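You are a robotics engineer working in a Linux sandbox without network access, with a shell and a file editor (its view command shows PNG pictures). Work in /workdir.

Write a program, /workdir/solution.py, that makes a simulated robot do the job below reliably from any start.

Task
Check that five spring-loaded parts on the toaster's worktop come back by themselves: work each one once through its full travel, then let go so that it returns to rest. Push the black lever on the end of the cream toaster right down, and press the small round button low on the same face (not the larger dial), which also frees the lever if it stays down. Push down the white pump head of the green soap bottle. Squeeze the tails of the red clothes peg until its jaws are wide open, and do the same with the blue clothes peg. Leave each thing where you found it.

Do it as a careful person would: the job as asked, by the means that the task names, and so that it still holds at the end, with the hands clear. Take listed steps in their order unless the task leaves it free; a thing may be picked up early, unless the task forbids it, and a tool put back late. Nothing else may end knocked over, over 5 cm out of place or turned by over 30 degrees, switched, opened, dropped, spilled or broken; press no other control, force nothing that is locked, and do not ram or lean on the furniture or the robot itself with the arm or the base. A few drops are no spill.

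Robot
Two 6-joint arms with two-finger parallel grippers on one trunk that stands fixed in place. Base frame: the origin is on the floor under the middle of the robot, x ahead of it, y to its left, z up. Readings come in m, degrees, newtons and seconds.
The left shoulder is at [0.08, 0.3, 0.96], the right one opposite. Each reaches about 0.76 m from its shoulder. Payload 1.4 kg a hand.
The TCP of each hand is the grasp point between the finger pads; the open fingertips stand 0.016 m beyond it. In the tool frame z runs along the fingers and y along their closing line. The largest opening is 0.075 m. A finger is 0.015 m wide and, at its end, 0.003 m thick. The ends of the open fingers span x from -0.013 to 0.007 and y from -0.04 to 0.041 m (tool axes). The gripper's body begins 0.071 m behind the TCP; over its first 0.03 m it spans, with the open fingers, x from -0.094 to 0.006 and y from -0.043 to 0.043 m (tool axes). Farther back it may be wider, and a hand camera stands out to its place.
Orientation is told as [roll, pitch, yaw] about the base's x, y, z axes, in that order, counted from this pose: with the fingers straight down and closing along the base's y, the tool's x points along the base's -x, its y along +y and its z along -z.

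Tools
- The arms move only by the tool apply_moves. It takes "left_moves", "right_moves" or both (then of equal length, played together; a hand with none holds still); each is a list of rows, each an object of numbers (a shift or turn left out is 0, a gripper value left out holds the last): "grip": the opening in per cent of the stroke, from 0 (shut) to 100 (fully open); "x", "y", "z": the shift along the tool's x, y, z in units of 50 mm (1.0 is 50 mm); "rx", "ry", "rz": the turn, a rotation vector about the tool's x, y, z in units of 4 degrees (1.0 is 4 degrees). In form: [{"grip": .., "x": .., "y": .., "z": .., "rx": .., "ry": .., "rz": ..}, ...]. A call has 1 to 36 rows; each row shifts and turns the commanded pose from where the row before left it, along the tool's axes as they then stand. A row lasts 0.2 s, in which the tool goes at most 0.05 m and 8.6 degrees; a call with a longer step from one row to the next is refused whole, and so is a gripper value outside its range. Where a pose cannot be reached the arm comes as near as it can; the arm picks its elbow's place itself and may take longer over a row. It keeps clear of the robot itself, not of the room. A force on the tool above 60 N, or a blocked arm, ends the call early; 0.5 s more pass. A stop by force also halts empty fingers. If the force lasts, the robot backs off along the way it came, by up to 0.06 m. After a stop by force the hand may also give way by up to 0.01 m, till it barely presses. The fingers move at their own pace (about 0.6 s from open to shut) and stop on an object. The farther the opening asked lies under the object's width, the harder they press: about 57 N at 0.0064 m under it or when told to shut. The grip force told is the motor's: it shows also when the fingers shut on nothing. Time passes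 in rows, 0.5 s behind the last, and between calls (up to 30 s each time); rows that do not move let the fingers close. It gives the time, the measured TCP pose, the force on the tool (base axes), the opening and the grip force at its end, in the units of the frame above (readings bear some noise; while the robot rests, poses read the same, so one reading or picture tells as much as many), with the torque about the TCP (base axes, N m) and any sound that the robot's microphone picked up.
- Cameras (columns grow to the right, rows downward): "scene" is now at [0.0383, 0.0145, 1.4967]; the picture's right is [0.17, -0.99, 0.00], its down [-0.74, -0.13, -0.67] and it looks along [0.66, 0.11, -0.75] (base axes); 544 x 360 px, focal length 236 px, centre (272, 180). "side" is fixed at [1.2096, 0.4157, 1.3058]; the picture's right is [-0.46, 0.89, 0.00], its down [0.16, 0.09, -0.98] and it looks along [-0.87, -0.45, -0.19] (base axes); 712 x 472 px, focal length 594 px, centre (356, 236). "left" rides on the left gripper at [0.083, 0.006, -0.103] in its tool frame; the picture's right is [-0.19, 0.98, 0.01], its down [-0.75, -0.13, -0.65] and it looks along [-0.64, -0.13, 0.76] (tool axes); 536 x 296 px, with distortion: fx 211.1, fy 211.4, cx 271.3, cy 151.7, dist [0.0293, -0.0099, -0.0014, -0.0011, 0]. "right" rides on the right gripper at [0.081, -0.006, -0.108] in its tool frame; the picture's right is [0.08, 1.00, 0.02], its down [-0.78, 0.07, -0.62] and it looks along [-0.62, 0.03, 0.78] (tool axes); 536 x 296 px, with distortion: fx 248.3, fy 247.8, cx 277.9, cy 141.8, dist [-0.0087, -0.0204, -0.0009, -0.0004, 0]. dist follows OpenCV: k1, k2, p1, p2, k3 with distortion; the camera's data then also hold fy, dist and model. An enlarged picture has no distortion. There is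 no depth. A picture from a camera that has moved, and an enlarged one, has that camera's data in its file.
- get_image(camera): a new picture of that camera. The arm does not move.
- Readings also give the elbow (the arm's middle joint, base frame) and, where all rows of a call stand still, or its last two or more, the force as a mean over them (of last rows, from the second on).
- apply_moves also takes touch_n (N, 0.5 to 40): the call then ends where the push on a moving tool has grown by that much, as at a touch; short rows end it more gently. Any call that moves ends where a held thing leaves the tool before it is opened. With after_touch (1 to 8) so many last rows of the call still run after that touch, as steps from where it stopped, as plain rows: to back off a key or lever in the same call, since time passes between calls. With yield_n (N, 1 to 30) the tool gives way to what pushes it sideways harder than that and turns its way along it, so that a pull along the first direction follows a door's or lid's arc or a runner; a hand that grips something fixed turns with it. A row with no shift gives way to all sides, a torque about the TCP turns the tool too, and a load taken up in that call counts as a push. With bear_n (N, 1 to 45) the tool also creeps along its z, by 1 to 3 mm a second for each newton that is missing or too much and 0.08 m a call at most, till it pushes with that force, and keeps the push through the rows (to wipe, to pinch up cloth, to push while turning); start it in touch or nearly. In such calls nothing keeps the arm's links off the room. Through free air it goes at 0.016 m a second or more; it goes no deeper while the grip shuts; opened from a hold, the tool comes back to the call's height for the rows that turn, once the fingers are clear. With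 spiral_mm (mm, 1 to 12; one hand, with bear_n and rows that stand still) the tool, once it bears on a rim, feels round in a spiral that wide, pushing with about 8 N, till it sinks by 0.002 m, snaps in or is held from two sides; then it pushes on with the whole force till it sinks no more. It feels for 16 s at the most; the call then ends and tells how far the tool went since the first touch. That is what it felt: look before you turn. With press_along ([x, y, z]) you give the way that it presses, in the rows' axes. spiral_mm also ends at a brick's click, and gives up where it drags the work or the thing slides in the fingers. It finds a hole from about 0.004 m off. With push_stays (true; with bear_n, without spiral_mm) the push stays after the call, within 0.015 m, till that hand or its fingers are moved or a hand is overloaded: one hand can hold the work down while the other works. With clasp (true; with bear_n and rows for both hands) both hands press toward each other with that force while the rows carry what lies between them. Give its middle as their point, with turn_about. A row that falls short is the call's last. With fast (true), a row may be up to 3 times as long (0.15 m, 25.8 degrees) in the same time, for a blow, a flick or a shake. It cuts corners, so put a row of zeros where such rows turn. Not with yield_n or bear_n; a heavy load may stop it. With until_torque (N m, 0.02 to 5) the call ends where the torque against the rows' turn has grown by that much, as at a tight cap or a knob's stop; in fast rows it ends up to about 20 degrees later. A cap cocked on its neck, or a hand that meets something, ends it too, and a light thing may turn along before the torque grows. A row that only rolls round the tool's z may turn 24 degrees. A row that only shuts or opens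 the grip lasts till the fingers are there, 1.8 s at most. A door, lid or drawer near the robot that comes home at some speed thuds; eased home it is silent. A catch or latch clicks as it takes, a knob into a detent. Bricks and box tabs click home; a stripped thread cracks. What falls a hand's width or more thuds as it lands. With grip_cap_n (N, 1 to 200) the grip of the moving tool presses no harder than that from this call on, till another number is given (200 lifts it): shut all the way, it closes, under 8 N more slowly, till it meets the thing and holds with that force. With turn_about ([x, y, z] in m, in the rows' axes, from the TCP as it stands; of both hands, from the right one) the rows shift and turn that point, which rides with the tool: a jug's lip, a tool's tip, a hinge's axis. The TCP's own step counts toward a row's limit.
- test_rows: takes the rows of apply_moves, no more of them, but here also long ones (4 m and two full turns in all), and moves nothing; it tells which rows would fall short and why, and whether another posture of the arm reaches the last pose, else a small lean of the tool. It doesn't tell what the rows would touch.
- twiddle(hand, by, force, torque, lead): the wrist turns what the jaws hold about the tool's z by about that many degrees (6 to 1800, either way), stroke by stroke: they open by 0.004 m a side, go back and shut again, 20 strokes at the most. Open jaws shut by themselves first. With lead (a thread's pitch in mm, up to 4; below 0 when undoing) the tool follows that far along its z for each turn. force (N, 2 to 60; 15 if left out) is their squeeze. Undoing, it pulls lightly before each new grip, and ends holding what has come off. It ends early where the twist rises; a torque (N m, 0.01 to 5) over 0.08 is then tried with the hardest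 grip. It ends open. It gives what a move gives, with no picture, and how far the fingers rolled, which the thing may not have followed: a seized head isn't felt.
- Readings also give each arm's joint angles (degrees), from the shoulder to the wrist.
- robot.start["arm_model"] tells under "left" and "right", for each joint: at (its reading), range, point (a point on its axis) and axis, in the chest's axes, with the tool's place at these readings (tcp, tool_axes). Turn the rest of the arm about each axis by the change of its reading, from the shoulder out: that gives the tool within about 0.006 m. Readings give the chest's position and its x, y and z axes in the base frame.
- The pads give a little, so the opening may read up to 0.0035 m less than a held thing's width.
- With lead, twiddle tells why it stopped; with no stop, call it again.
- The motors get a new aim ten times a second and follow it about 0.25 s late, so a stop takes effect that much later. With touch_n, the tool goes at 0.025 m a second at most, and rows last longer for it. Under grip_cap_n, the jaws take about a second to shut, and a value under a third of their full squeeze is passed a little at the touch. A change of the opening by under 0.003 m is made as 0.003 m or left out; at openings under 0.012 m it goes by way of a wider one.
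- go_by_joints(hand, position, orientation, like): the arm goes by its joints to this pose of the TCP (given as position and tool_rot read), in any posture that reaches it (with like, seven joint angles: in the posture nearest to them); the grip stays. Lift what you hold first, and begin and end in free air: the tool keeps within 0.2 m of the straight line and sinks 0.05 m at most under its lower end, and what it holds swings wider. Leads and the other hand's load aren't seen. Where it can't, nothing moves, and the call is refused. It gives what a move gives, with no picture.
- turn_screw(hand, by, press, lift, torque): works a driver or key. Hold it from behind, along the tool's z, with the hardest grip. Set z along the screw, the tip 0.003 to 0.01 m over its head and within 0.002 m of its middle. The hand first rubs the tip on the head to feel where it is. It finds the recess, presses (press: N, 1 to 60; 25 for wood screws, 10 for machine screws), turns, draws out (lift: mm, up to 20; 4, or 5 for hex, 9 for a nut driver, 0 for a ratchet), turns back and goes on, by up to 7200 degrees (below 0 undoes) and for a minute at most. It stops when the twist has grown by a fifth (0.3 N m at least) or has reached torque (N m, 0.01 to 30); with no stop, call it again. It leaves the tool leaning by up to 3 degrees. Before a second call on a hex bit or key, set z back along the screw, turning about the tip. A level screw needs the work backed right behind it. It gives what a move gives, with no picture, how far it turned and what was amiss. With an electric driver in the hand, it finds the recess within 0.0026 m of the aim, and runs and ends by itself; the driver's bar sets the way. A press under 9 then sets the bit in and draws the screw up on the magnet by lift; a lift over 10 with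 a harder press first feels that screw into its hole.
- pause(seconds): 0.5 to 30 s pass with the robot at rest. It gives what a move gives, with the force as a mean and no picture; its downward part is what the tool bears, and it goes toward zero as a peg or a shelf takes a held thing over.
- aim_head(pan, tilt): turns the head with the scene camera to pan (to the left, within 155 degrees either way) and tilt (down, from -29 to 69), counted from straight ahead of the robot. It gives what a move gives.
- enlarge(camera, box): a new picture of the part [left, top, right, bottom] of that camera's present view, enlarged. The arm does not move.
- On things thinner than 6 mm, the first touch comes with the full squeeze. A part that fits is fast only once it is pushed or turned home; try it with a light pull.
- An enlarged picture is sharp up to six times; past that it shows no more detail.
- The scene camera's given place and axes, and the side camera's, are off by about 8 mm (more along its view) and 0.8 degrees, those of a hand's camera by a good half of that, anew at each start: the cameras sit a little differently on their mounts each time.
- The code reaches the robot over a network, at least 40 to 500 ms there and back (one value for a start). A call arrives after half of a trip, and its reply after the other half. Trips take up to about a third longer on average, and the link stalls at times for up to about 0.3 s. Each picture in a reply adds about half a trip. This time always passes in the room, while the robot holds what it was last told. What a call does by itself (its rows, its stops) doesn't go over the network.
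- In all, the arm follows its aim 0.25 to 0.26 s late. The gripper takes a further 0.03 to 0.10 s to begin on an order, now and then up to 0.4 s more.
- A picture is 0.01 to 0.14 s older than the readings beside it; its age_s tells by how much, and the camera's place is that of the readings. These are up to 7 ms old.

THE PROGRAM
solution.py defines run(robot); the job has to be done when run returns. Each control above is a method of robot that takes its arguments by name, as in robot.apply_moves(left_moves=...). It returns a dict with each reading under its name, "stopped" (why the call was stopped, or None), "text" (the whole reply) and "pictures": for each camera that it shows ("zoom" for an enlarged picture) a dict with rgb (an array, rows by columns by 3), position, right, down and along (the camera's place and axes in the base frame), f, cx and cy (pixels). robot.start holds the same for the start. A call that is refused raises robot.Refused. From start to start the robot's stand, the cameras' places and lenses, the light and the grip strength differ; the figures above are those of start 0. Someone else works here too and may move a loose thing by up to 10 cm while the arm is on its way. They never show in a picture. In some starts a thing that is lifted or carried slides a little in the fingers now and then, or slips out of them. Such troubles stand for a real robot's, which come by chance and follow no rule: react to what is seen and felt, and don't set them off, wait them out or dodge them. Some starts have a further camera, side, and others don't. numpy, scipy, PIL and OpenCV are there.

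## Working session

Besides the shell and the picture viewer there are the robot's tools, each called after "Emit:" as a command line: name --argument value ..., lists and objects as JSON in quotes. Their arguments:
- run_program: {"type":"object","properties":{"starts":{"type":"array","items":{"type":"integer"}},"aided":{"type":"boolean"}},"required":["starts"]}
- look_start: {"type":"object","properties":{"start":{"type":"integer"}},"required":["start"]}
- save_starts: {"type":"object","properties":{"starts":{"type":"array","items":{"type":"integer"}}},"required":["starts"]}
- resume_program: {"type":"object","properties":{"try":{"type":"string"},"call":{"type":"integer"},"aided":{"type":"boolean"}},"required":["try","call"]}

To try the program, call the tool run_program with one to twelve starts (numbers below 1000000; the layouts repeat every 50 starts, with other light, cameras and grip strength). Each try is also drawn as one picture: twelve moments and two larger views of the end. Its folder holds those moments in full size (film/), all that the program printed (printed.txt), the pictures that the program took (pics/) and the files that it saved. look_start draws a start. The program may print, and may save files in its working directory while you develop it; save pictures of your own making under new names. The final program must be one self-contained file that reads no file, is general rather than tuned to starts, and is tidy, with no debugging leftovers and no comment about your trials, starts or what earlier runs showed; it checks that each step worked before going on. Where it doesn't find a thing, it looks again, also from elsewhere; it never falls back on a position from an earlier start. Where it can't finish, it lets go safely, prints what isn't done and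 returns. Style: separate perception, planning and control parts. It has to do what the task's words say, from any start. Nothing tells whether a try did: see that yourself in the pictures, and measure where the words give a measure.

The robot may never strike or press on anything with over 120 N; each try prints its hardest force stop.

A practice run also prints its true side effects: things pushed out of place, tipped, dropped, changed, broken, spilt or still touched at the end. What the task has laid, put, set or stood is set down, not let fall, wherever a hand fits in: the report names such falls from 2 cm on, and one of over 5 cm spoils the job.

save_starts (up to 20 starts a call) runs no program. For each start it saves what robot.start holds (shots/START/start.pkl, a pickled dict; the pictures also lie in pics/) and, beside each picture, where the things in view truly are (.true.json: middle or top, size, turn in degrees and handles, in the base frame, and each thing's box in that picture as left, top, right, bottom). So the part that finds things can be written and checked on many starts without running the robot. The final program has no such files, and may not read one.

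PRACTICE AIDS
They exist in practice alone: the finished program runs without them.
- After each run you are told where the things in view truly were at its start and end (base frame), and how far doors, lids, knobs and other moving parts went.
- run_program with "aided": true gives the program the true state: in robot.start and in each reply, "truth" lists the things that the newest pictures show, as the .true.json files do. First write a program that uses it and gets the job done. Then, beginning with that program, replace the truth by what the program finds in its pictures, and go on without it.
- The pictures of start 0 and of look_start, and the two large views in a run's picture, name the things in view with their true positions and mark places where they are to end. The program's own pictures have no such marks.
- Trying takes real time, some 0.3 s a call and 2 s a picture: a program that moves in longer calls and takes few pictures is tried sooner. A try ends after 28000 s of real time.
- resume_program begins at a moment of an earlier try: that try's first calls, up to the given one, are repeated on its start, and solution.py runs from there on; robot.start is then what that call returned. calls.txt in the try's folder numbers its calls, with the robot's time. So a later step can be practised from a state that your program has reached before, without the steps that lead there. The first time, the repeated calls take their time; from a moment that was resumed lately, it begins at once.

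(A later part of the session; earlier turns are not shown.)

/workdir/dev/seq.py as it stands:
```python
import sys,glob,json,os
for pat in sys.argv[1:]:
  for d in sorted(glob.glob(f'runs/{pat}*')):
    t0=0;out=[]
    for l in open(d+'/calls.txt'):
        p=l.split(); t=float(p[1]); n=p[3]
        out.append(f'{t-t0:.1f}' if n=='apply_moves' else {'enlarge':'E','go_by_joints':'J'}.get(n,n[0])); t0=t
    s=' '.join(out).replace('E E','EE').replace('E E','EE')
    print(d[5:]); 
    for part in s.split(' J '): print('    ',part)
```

```bash
cd /workdir && python3 dev/seq.py 058 2>&1 | head -60; sed -n 1,40p runs/058_start54/calls.txt | cut -c1-260
```

```text
058_start54
     3.4
     1.4 E 3.9
     1.4 E a g EEEEE 3.3 6.0 E 3.0 E 2.3 E 1.9 1.3 1.6 1.7 1.4 1.7 1.4 1.7 1.6 1.5 E 1.7 1.6 1.9 1.5 E 2.1 1.6 1.6 1.5 E 2.1 1.7
     4.4 1.9 5.6
     EEEEEEEEEEEEE 2.7 4.4 E 3.9 E 2.3 E 1.9 E 1.9 1.6 1.5 1.4 1.5 1.4 3.3 1.6 2.3 4.0
     EEEEEEEE 3.5 6.2 E 3.6 E 1.9 E 1.9 E 2.5 6.4 E 3.2 E 1.8 EE 2.0 E 2.3 1.5 3.2 E 2.1 E 2.9 E 3.8 1.6 2.0 5.9
     1.7 2.0 5.8
     EEEEEEEE 3.8 4.7 E 3.6 E 1.8 E 1.7 1.2 1.6 1.3 1.2 1.5 1.8 1.8 1.7 1.9 1.6 1.9 2.4 4.4
     EEEEEEEEEE 4.1 8.4 E 3.3 E 2.0 E 2.0 1.4 1.5 1.4 1.3 1.4 1.3 1.4 1.8 1.7 1.7 1.6 2.3 1.8 7.8
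     EEEEE
058_start60
     3.3
     1.4 E 2.0 E 2.0 E 3.7
     1.4 E a g EEEEE 3.2 6.1 E 3.9 E 2.4 E 1.8 1.4 1.4 1.6 1.4 1.6 1.6 1.9 1.8 1.4 E 2.1 1.8 1.4 1.3 E 2.2 2.0 1.6 1.4 E 2.2 2.2 E 2.2 E 3.7 1.6 2.1 6.0
     EEEEE 2.6 6.3 E 4.9 E 2.2 E 1.8 E 1.9 1.4 1.4 1.4 1.4 1.4 3.2 1.6 2.8 5.9
     EEEEEEEE 2.8 5.9 E 4.0 E 2.2 E 1.6 3.2 E 2.8 E 3.6 1.6 2.4 5.6
     EEEEEEEE 3.3 5.9 E 4.2 E 2.2 E 1.7 1.4 1.2 1.4 1.6 1.8 1.7 1.5 2.9 1.6 2.0 2.6 5.8
     EEEEEEEEEE 3.6 3.7 E 3.4 E 1.8 E 1.6 E 1.7 1.4 1.2 1.2 1.4 1.8 1.6 1.6 1.6 1.6 2.2 3.4
     EEEEE
058_start63
     3.3
     1.4 E 3.7
     1.3 E a g EEEEE 3.1 5.7 E 4.0 E 2.2 E 1.7 1.4 1.4 1.6 1.5 1.6 1.6 1.8 1.4 1.3 E 2.2 1.3 1.6 1.6 1.3 E 2.0 2.0 1.3 1.8 1.9 E 2.0 E 3.6 1.6 2.4 5.3
     EEEEE 2.4 5.5 E 4.4 E 2.1 E 1.9 1.4 1.4 1.3 1.4 3.2 1.6 2.5 5.4
     EEEEEEEE 3.4 6.1 E 3.6 E 2.1 E 2.3 6.3 E 3.8 E 1.8 E 1.9 EE 1.6 E 1.8 1.3 3.2 EE 2.2 EE 3.7 1.6 2.3 5.8
     1.6 2.1 5.9
     EEEEEEEE 3.4 5.3 E 3.6 E 1.6 E 1.5 E 2.2 1.1 1.2 1.4 2.1 1.6 1.6 4.6 1.5 1.4 2.2 4.9
     EEEEEEEEEE 3.6 3.3 E 4.1 E 1.8 E 1.5 1.1 1.2 1.4 1.1 1.4 1.6 1.6 1.5 2.1 1.5 2.2 2.3 3.1
     EEEEE
058_start64
     3.3
     1.4 E 1.8 E 1.8 E 3.6
     1.4 E a g EEEEE 3.1 5.8 E 3.2 E 2.2 E 1.7 1.4 1.5 1.6 1.5 1.7 1.4 1.5 E 1.9 1.6 1.4 1.5 1.5 E 2.2 1.5 1.9 E 1.7 E 1.9 E 3.6 1.5 1.9 5.5
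     EEEEE 2.4 5.6 E 3.6 E 2.2 E 1.5 E 1.7 1.5 1.4 1.5 1.4 3.1 1.6 2.1 5.3
     EEEEEEEE 2.8 6.1 E 4.2 E 2.1 E 1.9 E 2.3 5.3 E 3.3 E 2.0 E 1.5 EE 1.4 E 1.9 1.2 3.1 E 2.2 E 3.6 1.6 1.9 4.7
     1.5 2.4 5.7
     EEEEEEEE 3.5 4.7 E 3.3 E 1.6 E 1.6 1.2 1.1 1.1 1.8 1.7 1.5 2.8 2.6 1.7 2.2 4.5
     EEEEEEEEEE 3.6 3.7 E 2.8 E 1.7 E 1.6 1.6 1.1 1.4 1.3 1.3 1.8 1.5 1.6 1.5 1.7 1.8 3.5
     EEEEE
1 3.4 s apply_moves
2 4.4 s go_by_joints
3 5.8 s apply_moves
4 6.1 s enlarge
5 10.0 s apply_moves
6 11.0 s go_by_joints
7 12.4 s apply_moves
8 12.8 s enlarge
9 14.6 s aim_head
10 14.9 s get_image
11 15.4 s enlarge
12 17.1 s enlarge
13 17.9 s enlarge
14 18.7 s enlarge
15 20.2 s enlarge
16 23.5 s apply_moves
17 29.5 s apply_moves
18 29.8 s enlarge
19 32.8 s apply_moves
20 33.1 s enlarge
21 35.4 s apply_moves
22 35.7 s enlarge
23 37.6 s apply_moves
24 38.9 s apply_moves
25 40.5 s apply_moves
26 42.2 s apply_moves
27 43.6 s apply_moves
28 45.3 s apply_moves
29 46.7 s apply_moves
30 48.4 s apply_moves
31 50.0 s apply_moves
32 51.5 s apply_moves
33 51.8 s enlarge
34 53.5 s apply_moves
35 55.1 s apply_moves
36 57.0 s apply_moves
37 58.5 s apply_moves
38 58.9 s enlarge
39 61.0 s apply_moves
40 62.6 s apply_moves
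```

```bash
cd /workdir && cat src/d_control.py
```

```text
# ------------------------------------------------------------------------------- control

def command(arms, control, **arguments):
    """Makes a call that moves arms; tells what went wrong in it, if anything."""
    try:
        reply = control(**arguments)
    except arms[0].robot.Refused as refusal:
        return f"refused: {refusal}"
    for arm in arms:
        arm.read(reply)
    return reply["stopped"] or ("out of reach" if "out of reach" in reply["text"] else None)


def play(moves):
    """Plays the rows that are given for one arm or, equally many, for both."""
    arms = list(moves)
    for first in range(0, len(moves[arms[0]]), 36):
        rows = {arm.side + "_moves": moves[arm][first:first + 36] for arm in arms}
        trouble = command(arms, arms[0].robot.apply_moves, **rows)
        if trouble:
            for arm in arms:
                arm.settle(arm.motors)
            raise Setback(f"a move ended early: {trouble}")


class Arm:
    """Drives one arm. Postures passed in and out are true ones: readings plus the seen offsets."""

    USUAL_LAG = np.array([0.3, 0.7, 0.7, 0.6, 0.4, 0.3]) * DEG
    USUAL_GIVE, MOST_GIVE = 0.0004, 0.001   # how far a newton bends the arm, unseen by its readings

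    def __init__(self, robot, side):
        self.robot, self.side = robot, side
        self.model = ArmModel(robot.start, side)
        self.offsets = self.unloaded_offsets = np.zeros(6)
        self.lags = np.array([-self.USUAL_LAG, self.USUAL_LAG])
        self.sounds, self.approach, self.mount_checked = "", None, False
        self.read(robot.start)
        self.aim, self.force = self.motors, 0.0
        self.trail = way_from_rest(self.model, self.motors)
        self.rest = self.trail[0]

    @property
    def joints(self):
        return self.motors + self.offsets

    def tip(self):
        return self.model.pose(self.joints, self.approach.tool_point)[0]

    def depth(self):
        """How far the tool point is past the approach's place."""
        return (self.tip() - self.approach.place()) @ self.approach.direction()

    def miss(self):
        """How far the tool point is beside the approach's line."""
        return np.linalg.norm(self.tip() - self.approach.place(-self.depth()))

    def correct(self, offsets):
        self.offsets = offsets
        if not self.force:
            self.unloaded_offsets = offsets

    def assume_depth(self, depth):
        """Takes the arm to have bent so that its tool point is truly at that depth."""
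        self.correct(self._posture_at(self.approach.place(-depth)) - self.motors)

    def read(self, reply):
        self.motors = np.array(reply[self.side + "_joint angles"])[self.model.used] * DEG
        self.gap, self.felt = reply[self.side + "_finger_gap"], reply[self.side + "_ft_force"]
        self.sounds += str(reply.get("heard") or "")

    def _rows(self, postures, pace=None, count=None):
        """Leads the motors' aim through the postures, in count rows or by pace metres a row."""
        aims = np.vstack([self.aim, np.clip(postures - self.offsets, self.model.low, self.model.high)])
        aims = np.vstack([np.linspace(a, b, 5)[:-1] for a, b in itertools.pairwise(aims)] + [aims[-1]])
        shifts, turns = self._steps(aims)
        lengths = np.maximum(np.linalg.norm(shifts, axis=1), 0.33 * np.linalg.norm(turns, axis=1))
        along = np.append(0, np.cumsum(lengths + 1e-9))
        time = np.linspace(0, 1, (count or int(np.ceil(along[-1] / pace))) + 1)
        eased = along[-1] * time ** 2 * (3 - 2 * time)
        aims = np.column_stack([np.interp(eased, along, angles) for angles in aims.T])
        shifts, turns = self._steps(aims)
        self.aim = aims[-1]
        return [dict(zip(("x", "y", "z", "rx", "ry", "rz"), map(float, row)))
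                for row in np.hstack([shifts / 0.05, turns / (4 * DEG)])] + [{}]

    def _steps(self, postures):
        places, axes = self.model.pose(postures)
        back = np.swapaxes(axes[:-1], -1, -2)
        return turned(back, np.diff(places, axis=0)), rotation_vector(back @ axes[1:])

    def _lag(self, way):
        """How far friction keeps the joints behind their aim when they are to go that way."""
        return self.lags.mean(0) + np.ptp(self.lags, axis=0) / 2 * np.clip(way / (0.3 * DEG), -1, 1)

    def follow(self, postures, pace):
        """Moves through free air, and notes how far the joints lag."""
        before, way = self.motors, postures[-1] - postures[-2]
        play({self: self._rows(postures[1:] + self._lag(way), pace)})
        lag, moved = self.aim - self.motors, self.motors - before
        if np.abs(lag).max() > 4 * DEG:
            self.settle(self.motors)
            raise Setback(f"the {self.side} arm is held back")
        sense, bounds = np.sign(way), ((way > 0).astype(int), range(6))
        surprise = lag - self.lags[bounds]
        telling = (moved * sense > 0.5 * DEG) | (surprise * sense > 0)
        self.lags[bounds] += 0.35 * surprise * (telling & (np.abs(lag) < 2 * DEG))

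    def settle(self, motors):
        """Has the robot itself set its aim to a posture close by, which clears any slip of it."""
        place, axes = self.model.pose(motors)
        angles = Rotation.from_matrix(axes @ FINGERS_DOWN).as_euler("xyz", degrees=True)
        like = np.zeros(7)
        like[self.model.used] = motors / DEG
        trouble = command([self], self.robot.go_by_joints, hand=self.side, position=place.tolist(),
                          orientation=angles.tolist(), like=like.tolist())
        self.aim, self.force = self.motors if trouble else motors, 0.0

    def set_out(self, path, approach):
        """Goes from rest to where an approach begins."""
        self.trail = path - self.offsets
        self.follow(path, 0.027)
        self.approach = approach

    def withdraw(self):
        """Goes to rest by the way it came."""
        nearest = np.linalg.norm(self.trail - self.motors, axis=1).argmin()
        self.follow(np.vstack([self.motors, self.trail[nearest::-1]]) + self.offsets, 0.027)
        self.settle(self.rest)

    def _posture_at(self, place):
        return self.model.solve(place, self.approach.axes, self.approach.tool_point, self.joints,
                                margin=np.abs(self.offsets) + DEG)[0]

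    def go(self, place, pace=0.006):
        """A short free move of the approach's tool point."""
        self.follow(np.array([self.joints, self._posture_at(place)]), pace)

    def _pushing(self, *pairs):
        """For pairs of depth and force, the aims at which the tool, held there, pushes so hard."""
        approach = self.approach
        postures = [self._posture_at(approach.place(-depth)) for depth, _ in pairs]
        leads = [self.model.lead(posture, approach.tool_point, force * approach.direction())
                 for posture, (_, force) in zip(postures, pairs)]
        self.force = pairs[-1][1]
        return np.add(postures, leads) + self._lag(postures[-1] - self.joints)

    def bear(self, depth, force=0.0):
        play({self: self._rows(self._pushing((depth, force)), pace=0.005)})

    def down_stroke(self, force):
        """Rows that bring the part to the end of its travel, evenly, and hold it with a force."""
        end = self.approach.contact.stroke
        pairs = [(end + self.USUAL_GIVE * push, push) for push in (force / 2, force)]
        return self._rows(self._pushing(*pairs), count=11)

    def up_stroke(self):
        """Rows that let the part come back behind the fingers, evenly."""
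        depth, self.offsets = self.depth(), self.unloaded_offsets
        return self._rows(self._pushing((depth, self.force / 2), (0, 0), (-0.008, 0)), count=11)

    def strength(self, depth=None):
        """The most force that the arm can push with, as it stands or at a depth."""
        approach, motors = self.approach, self.motors
        if depth is not None:
            motors = self._posture_at(approach.place(-depth)) - self.offsets
        return self.model.strength(motors, approach.tool_point, approach.direction())

    def grip(self, gap, rows=1):
        openings = np.clip(100 * np.linspace(self.gap, gap, rows + 1)[1:] / FULL_GAP, 0, 100)
        play({self: [{"grip": float(opening)} for opening in openings] + [{}, {}]})

    def touch(self):
        """Goes on along the approach till the tool stays behind its aim, and rests there lightly."""
        wanted = self.depth()
        while self.depth() < 0.015:
            before = self.depth()
            wanted += 0.004
            self.bear(wanted)
            if wanted - self.depth() > 0.005 and self.depth() - before < 0.0015:
                self.bear(self.depth(), 2.5)
                return
        raise Setback(f"the fingers met nothing beside the {self.approach.thing.name}")

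    def check_hold(self):
        approach = self.approach
        if self.depth() > approach.contact.stroke + 0.012 + self.force * self.MOST_GIVE:
            self.bear(self.depth())
            self.go(self.tip() - 0.03 * approach.axes[:, 2])
            raise Setback(f"the fingers slipped off the {approach.thing.name}")

    def lean_harder(self, step):
        """Adds to the push, if the arm can, and follows the part for as long as it gives way."""
        force = min(self.force + max(step, 0.1 * self.force), self.strength())
        if force < self.force + 1:
            return False
        for _ in range(8):
            before = self.depth()
            self.bear(before, force)
            self.check_hold()
            if self.depth() - before < 0.006:
                break
        if self.felt[2] < force - 8:    # the robot drops its aim if a part gives way between calls
            self.settle(self.motors)
        return True

    def poke_harder(self):
        """Adds a little to a level push; tells whether the thing still stands fast."""
        before = self.depth()
        self.bear(before + 0.001, self.force + 1.5)
        if self.miss() > 0.011:
            raise Setback(f"the fingers slipped on the {self.approach.thing.name}")
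        return self.depth() - before < (0.0018 if self.force > 13 else 0.004)

    def slide(self, place, axes):
        """Slides a held thing just over the worktop, till the tool has that place and those axes."""
        approach, lift = self.approach, 0.002 * UP
        shares = np.linspace(0, 1, 6)[:, None]
        turns = Rotation.from_rotvec(shares * rotation_vector(axes @ approach.axes.T)).as_matrix()
        places = self.tip() + shares * (place - self.tip()) + lift
        postures, _ = self.model.solve(places, turns @ approach.axes, approach.tool_point,
                                       self.joints, margin=np.abs(self.offsets) + DEG)
        approach.axes, self.force = axes, 0.0
        self.follow(np.vstack([self.joints, postures]), 0.006)

    def let_go(self):
        """Lets go of the part and draws off to where the approach began."""
        if self.approach is None:
            return
        approach = self.approach
        if self.gap < approach.contact.gap - 0.005:
            self.grip(approach.contact.gap)     # at once: a peg would creep out of slow fingers
        if self.force:
            play({self: self.up_stroke()})
        self.offsets = self.unloaded_offsets
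        if self.depth() > -0.018:
            self.go(self.tip() - (self.depth() + 0.022) * approach.direction())
        self.follow(np.array([self.motors, self.trail[-1]]) + self.offsets, 0.012)
        self.approach = None


class Eyes:
    """Takes the pictures and keeps the worktop's state up to date."""

    HEAD_AIMS = ((0, 47), (14, 43), (-14, 52))
    OFFSET_SPREAD = np.array([0.7, 1, 1, 2.5, 2.5, 2.5]) * DEG

    def __init__(self, robot, worktop):
        self.robot, self.worktop = robot, worktop
        self.head_aim = self.wide_view = None
        self.most_surprise = 3.7    # in spreads; a thing seen farther off is taken to have been moved

    def _enlarge(self, camera, wide_view, pixels, margin):
        reply = self.robot.enlarge(camera=camera, box=wide_view.box_round(pixels, margin))
        return View(reply["pictures"]["zoom"])

    def _head_view(self, points, margin):
        return self._enlarge("scene", self.wide_view, self.wide_view.project(points), margin)

    def _aim_head(self, aim):
        if aim != self.head_aim:
            self.robot.aim_head(pan=aim[0], tilt=aim[1])
            self.wide_view = View(self.robot.get_image(camera="scene")["pictures"]["scene"])
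            self.head_aim = aim

    def _hidden(self, view, thing):
        """The part of a head camera's picture in which the bottle would hide another thing."""
        bottle = self.worktop.bottle
        if thing is bottle or bottle.state is None:
            return None
        return cv2.dilate(paint(view.size, sum(view.draw(bottle, bottle.state), [])), np.ones((7, 7)))

    def _confirm(self, thing, guess):
        """Fits the thing in a close picture by the head camera; tells whether it is there."""
        view = self._head_view(thing.corners(guess), 10)
        state, met = fit_in_view(view, thing, guess, 30, self._hidden(view, thing))
        if met < thing.CRISP_SHARE or abs(state[SCALE] - 1) > 0.15:
            return False
        thing.state = state
        if thing is self.worktop.toaster:
            self.worktop.height = state[HEIGHT]
        return True

    def _find(self, overview, thing):
        guesses = sightings(overview, thing, self.worktop.height, self._hidden(overview, thing))
        if thing.state is not None:
            guesses += [thing.with_travel(travel) for travel in thing.RESTS]
        return any(self._confirm(thing, guess) for guess in guesses)

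    def survey(self, wanted, things=None):
        """Finds the things with the head camera, and looks round if the wanted one is missing."""
        missing = things or self.worktop.things
        for aim in self.HEAD_AIMS:
            self._aim_head(aim)
            area = grid((0.3, 0.75), (-0.28, 0.28), self.worktop.height + np.array([0, 0.1]))
            overview = self._head_view(area @ rotation(UP, aim[0] * DEG).T, 0)
            missing = [thing for thing in missing if not self._find(overview, thing)]
            if all(thing is not wanted and thing.state is not None for thing in missing):
                return
        if wanted in missing:
            raise Setback(f"the {wanted.name} was not found")

    def is_at_rest(self, thing):
        """Whether the thing's sprung part fits the head camera's picture better at rest than in."""
        self.survey(thing, [thing])
        view = self._head_view(thing.corners(), 10)
        fits = [fit_in_view(view, thing, thing.with_travel(travel), 10, self._hidden(view, thing))
                for travel in (0, thing.STROKE)]
        return share_met(fits[0]) >= share_met(fits[1])

    def check_mount(self, arm):
        """Finds how the hand camera sits on its bracket, unless that is known already."""
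        if arm.mount_checked:
            return
        model, wide = arm.model, arm.model.wide_view
        fits = [(model.mount, 0.6)]
        for gap in (FULL_GAP, 0.055, 0.035):
            arm.grip(gap)
            tips = wide.project(np.vstack(both_fingers(FINGER_END, arm.gap)), model.mount)
            fits.append(fit_mount(self._enlarge(arm.side, wide, tips, 30), model.mount, arm.gap))
            if share_met(fits[-1]) > 0.85:
                break
        model.mount, arm.mount_checked = max(fits, key=share_met)[0], True

    def look(self, arm, rough=False, travel=None):
        """Fits the thing in the hand camera's picture: corrects its state and the arm's offsets.

        travel tells about how far the sprung part is in by now. Gives whether the thing was seen.
        """
        thing, model, wide = arm.approach.thing, arm.model, arm.model.wide_view
        margin = 70 if rough else 30
        guess = np.concatenate([thing.state, arm.offsets])
        spread = np.concatenate([[0.01, 0.01, 0.007, 1.5 * DEG, 0, 0], self.OFFSET_SPREAD])
        spread *= 1.0 if rough else 0.4
        if travel is not None:
            guess[TRAVEL], spread[TRAVEL] = travel, 0.003
        pixels = wide.project(thing.corners(guess), model.camera(arm.joints))
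        view = self._enlarge(arm.side, wide, pixels, margin)

        def draw(numbers):
            return view.draw(thing, numbers[:6], model.camera(arm.motors + numbers[6:]))
        numbers, met = fit_outline([view.tone(colour) for colour in thing.colours], draw, guess,
                                   spread, margin * view.focal / wide.focal, 4 if rough else 3,
                                   gripper_mask(view, model.mount, arm.gap))
        surprise = np.linalg.norm((numbers - guess)[spread > 0] / spread[spread > 0])
        moved = rough and travel is None and surprise > self.most_surprise
        likely = np.abs(numbers[6:] / self.OFFSET_SPREAD).max() < 5
        if met > thing.CRISP_SHARE and likely and not moved:
            thing.state = numbers[:6]
            arm.correct(numbers[6:])
            return True
        return not rough and self.look(arm, True, travel)

    def guide(self, arm, rough=False):
        if not self.look(arm, rough):
            self.most_surprise += 0.5   # or else the cameras sit worse than usual
            raise Setback(f"the {arm.approach.thing.name} is not where it was seen")
```

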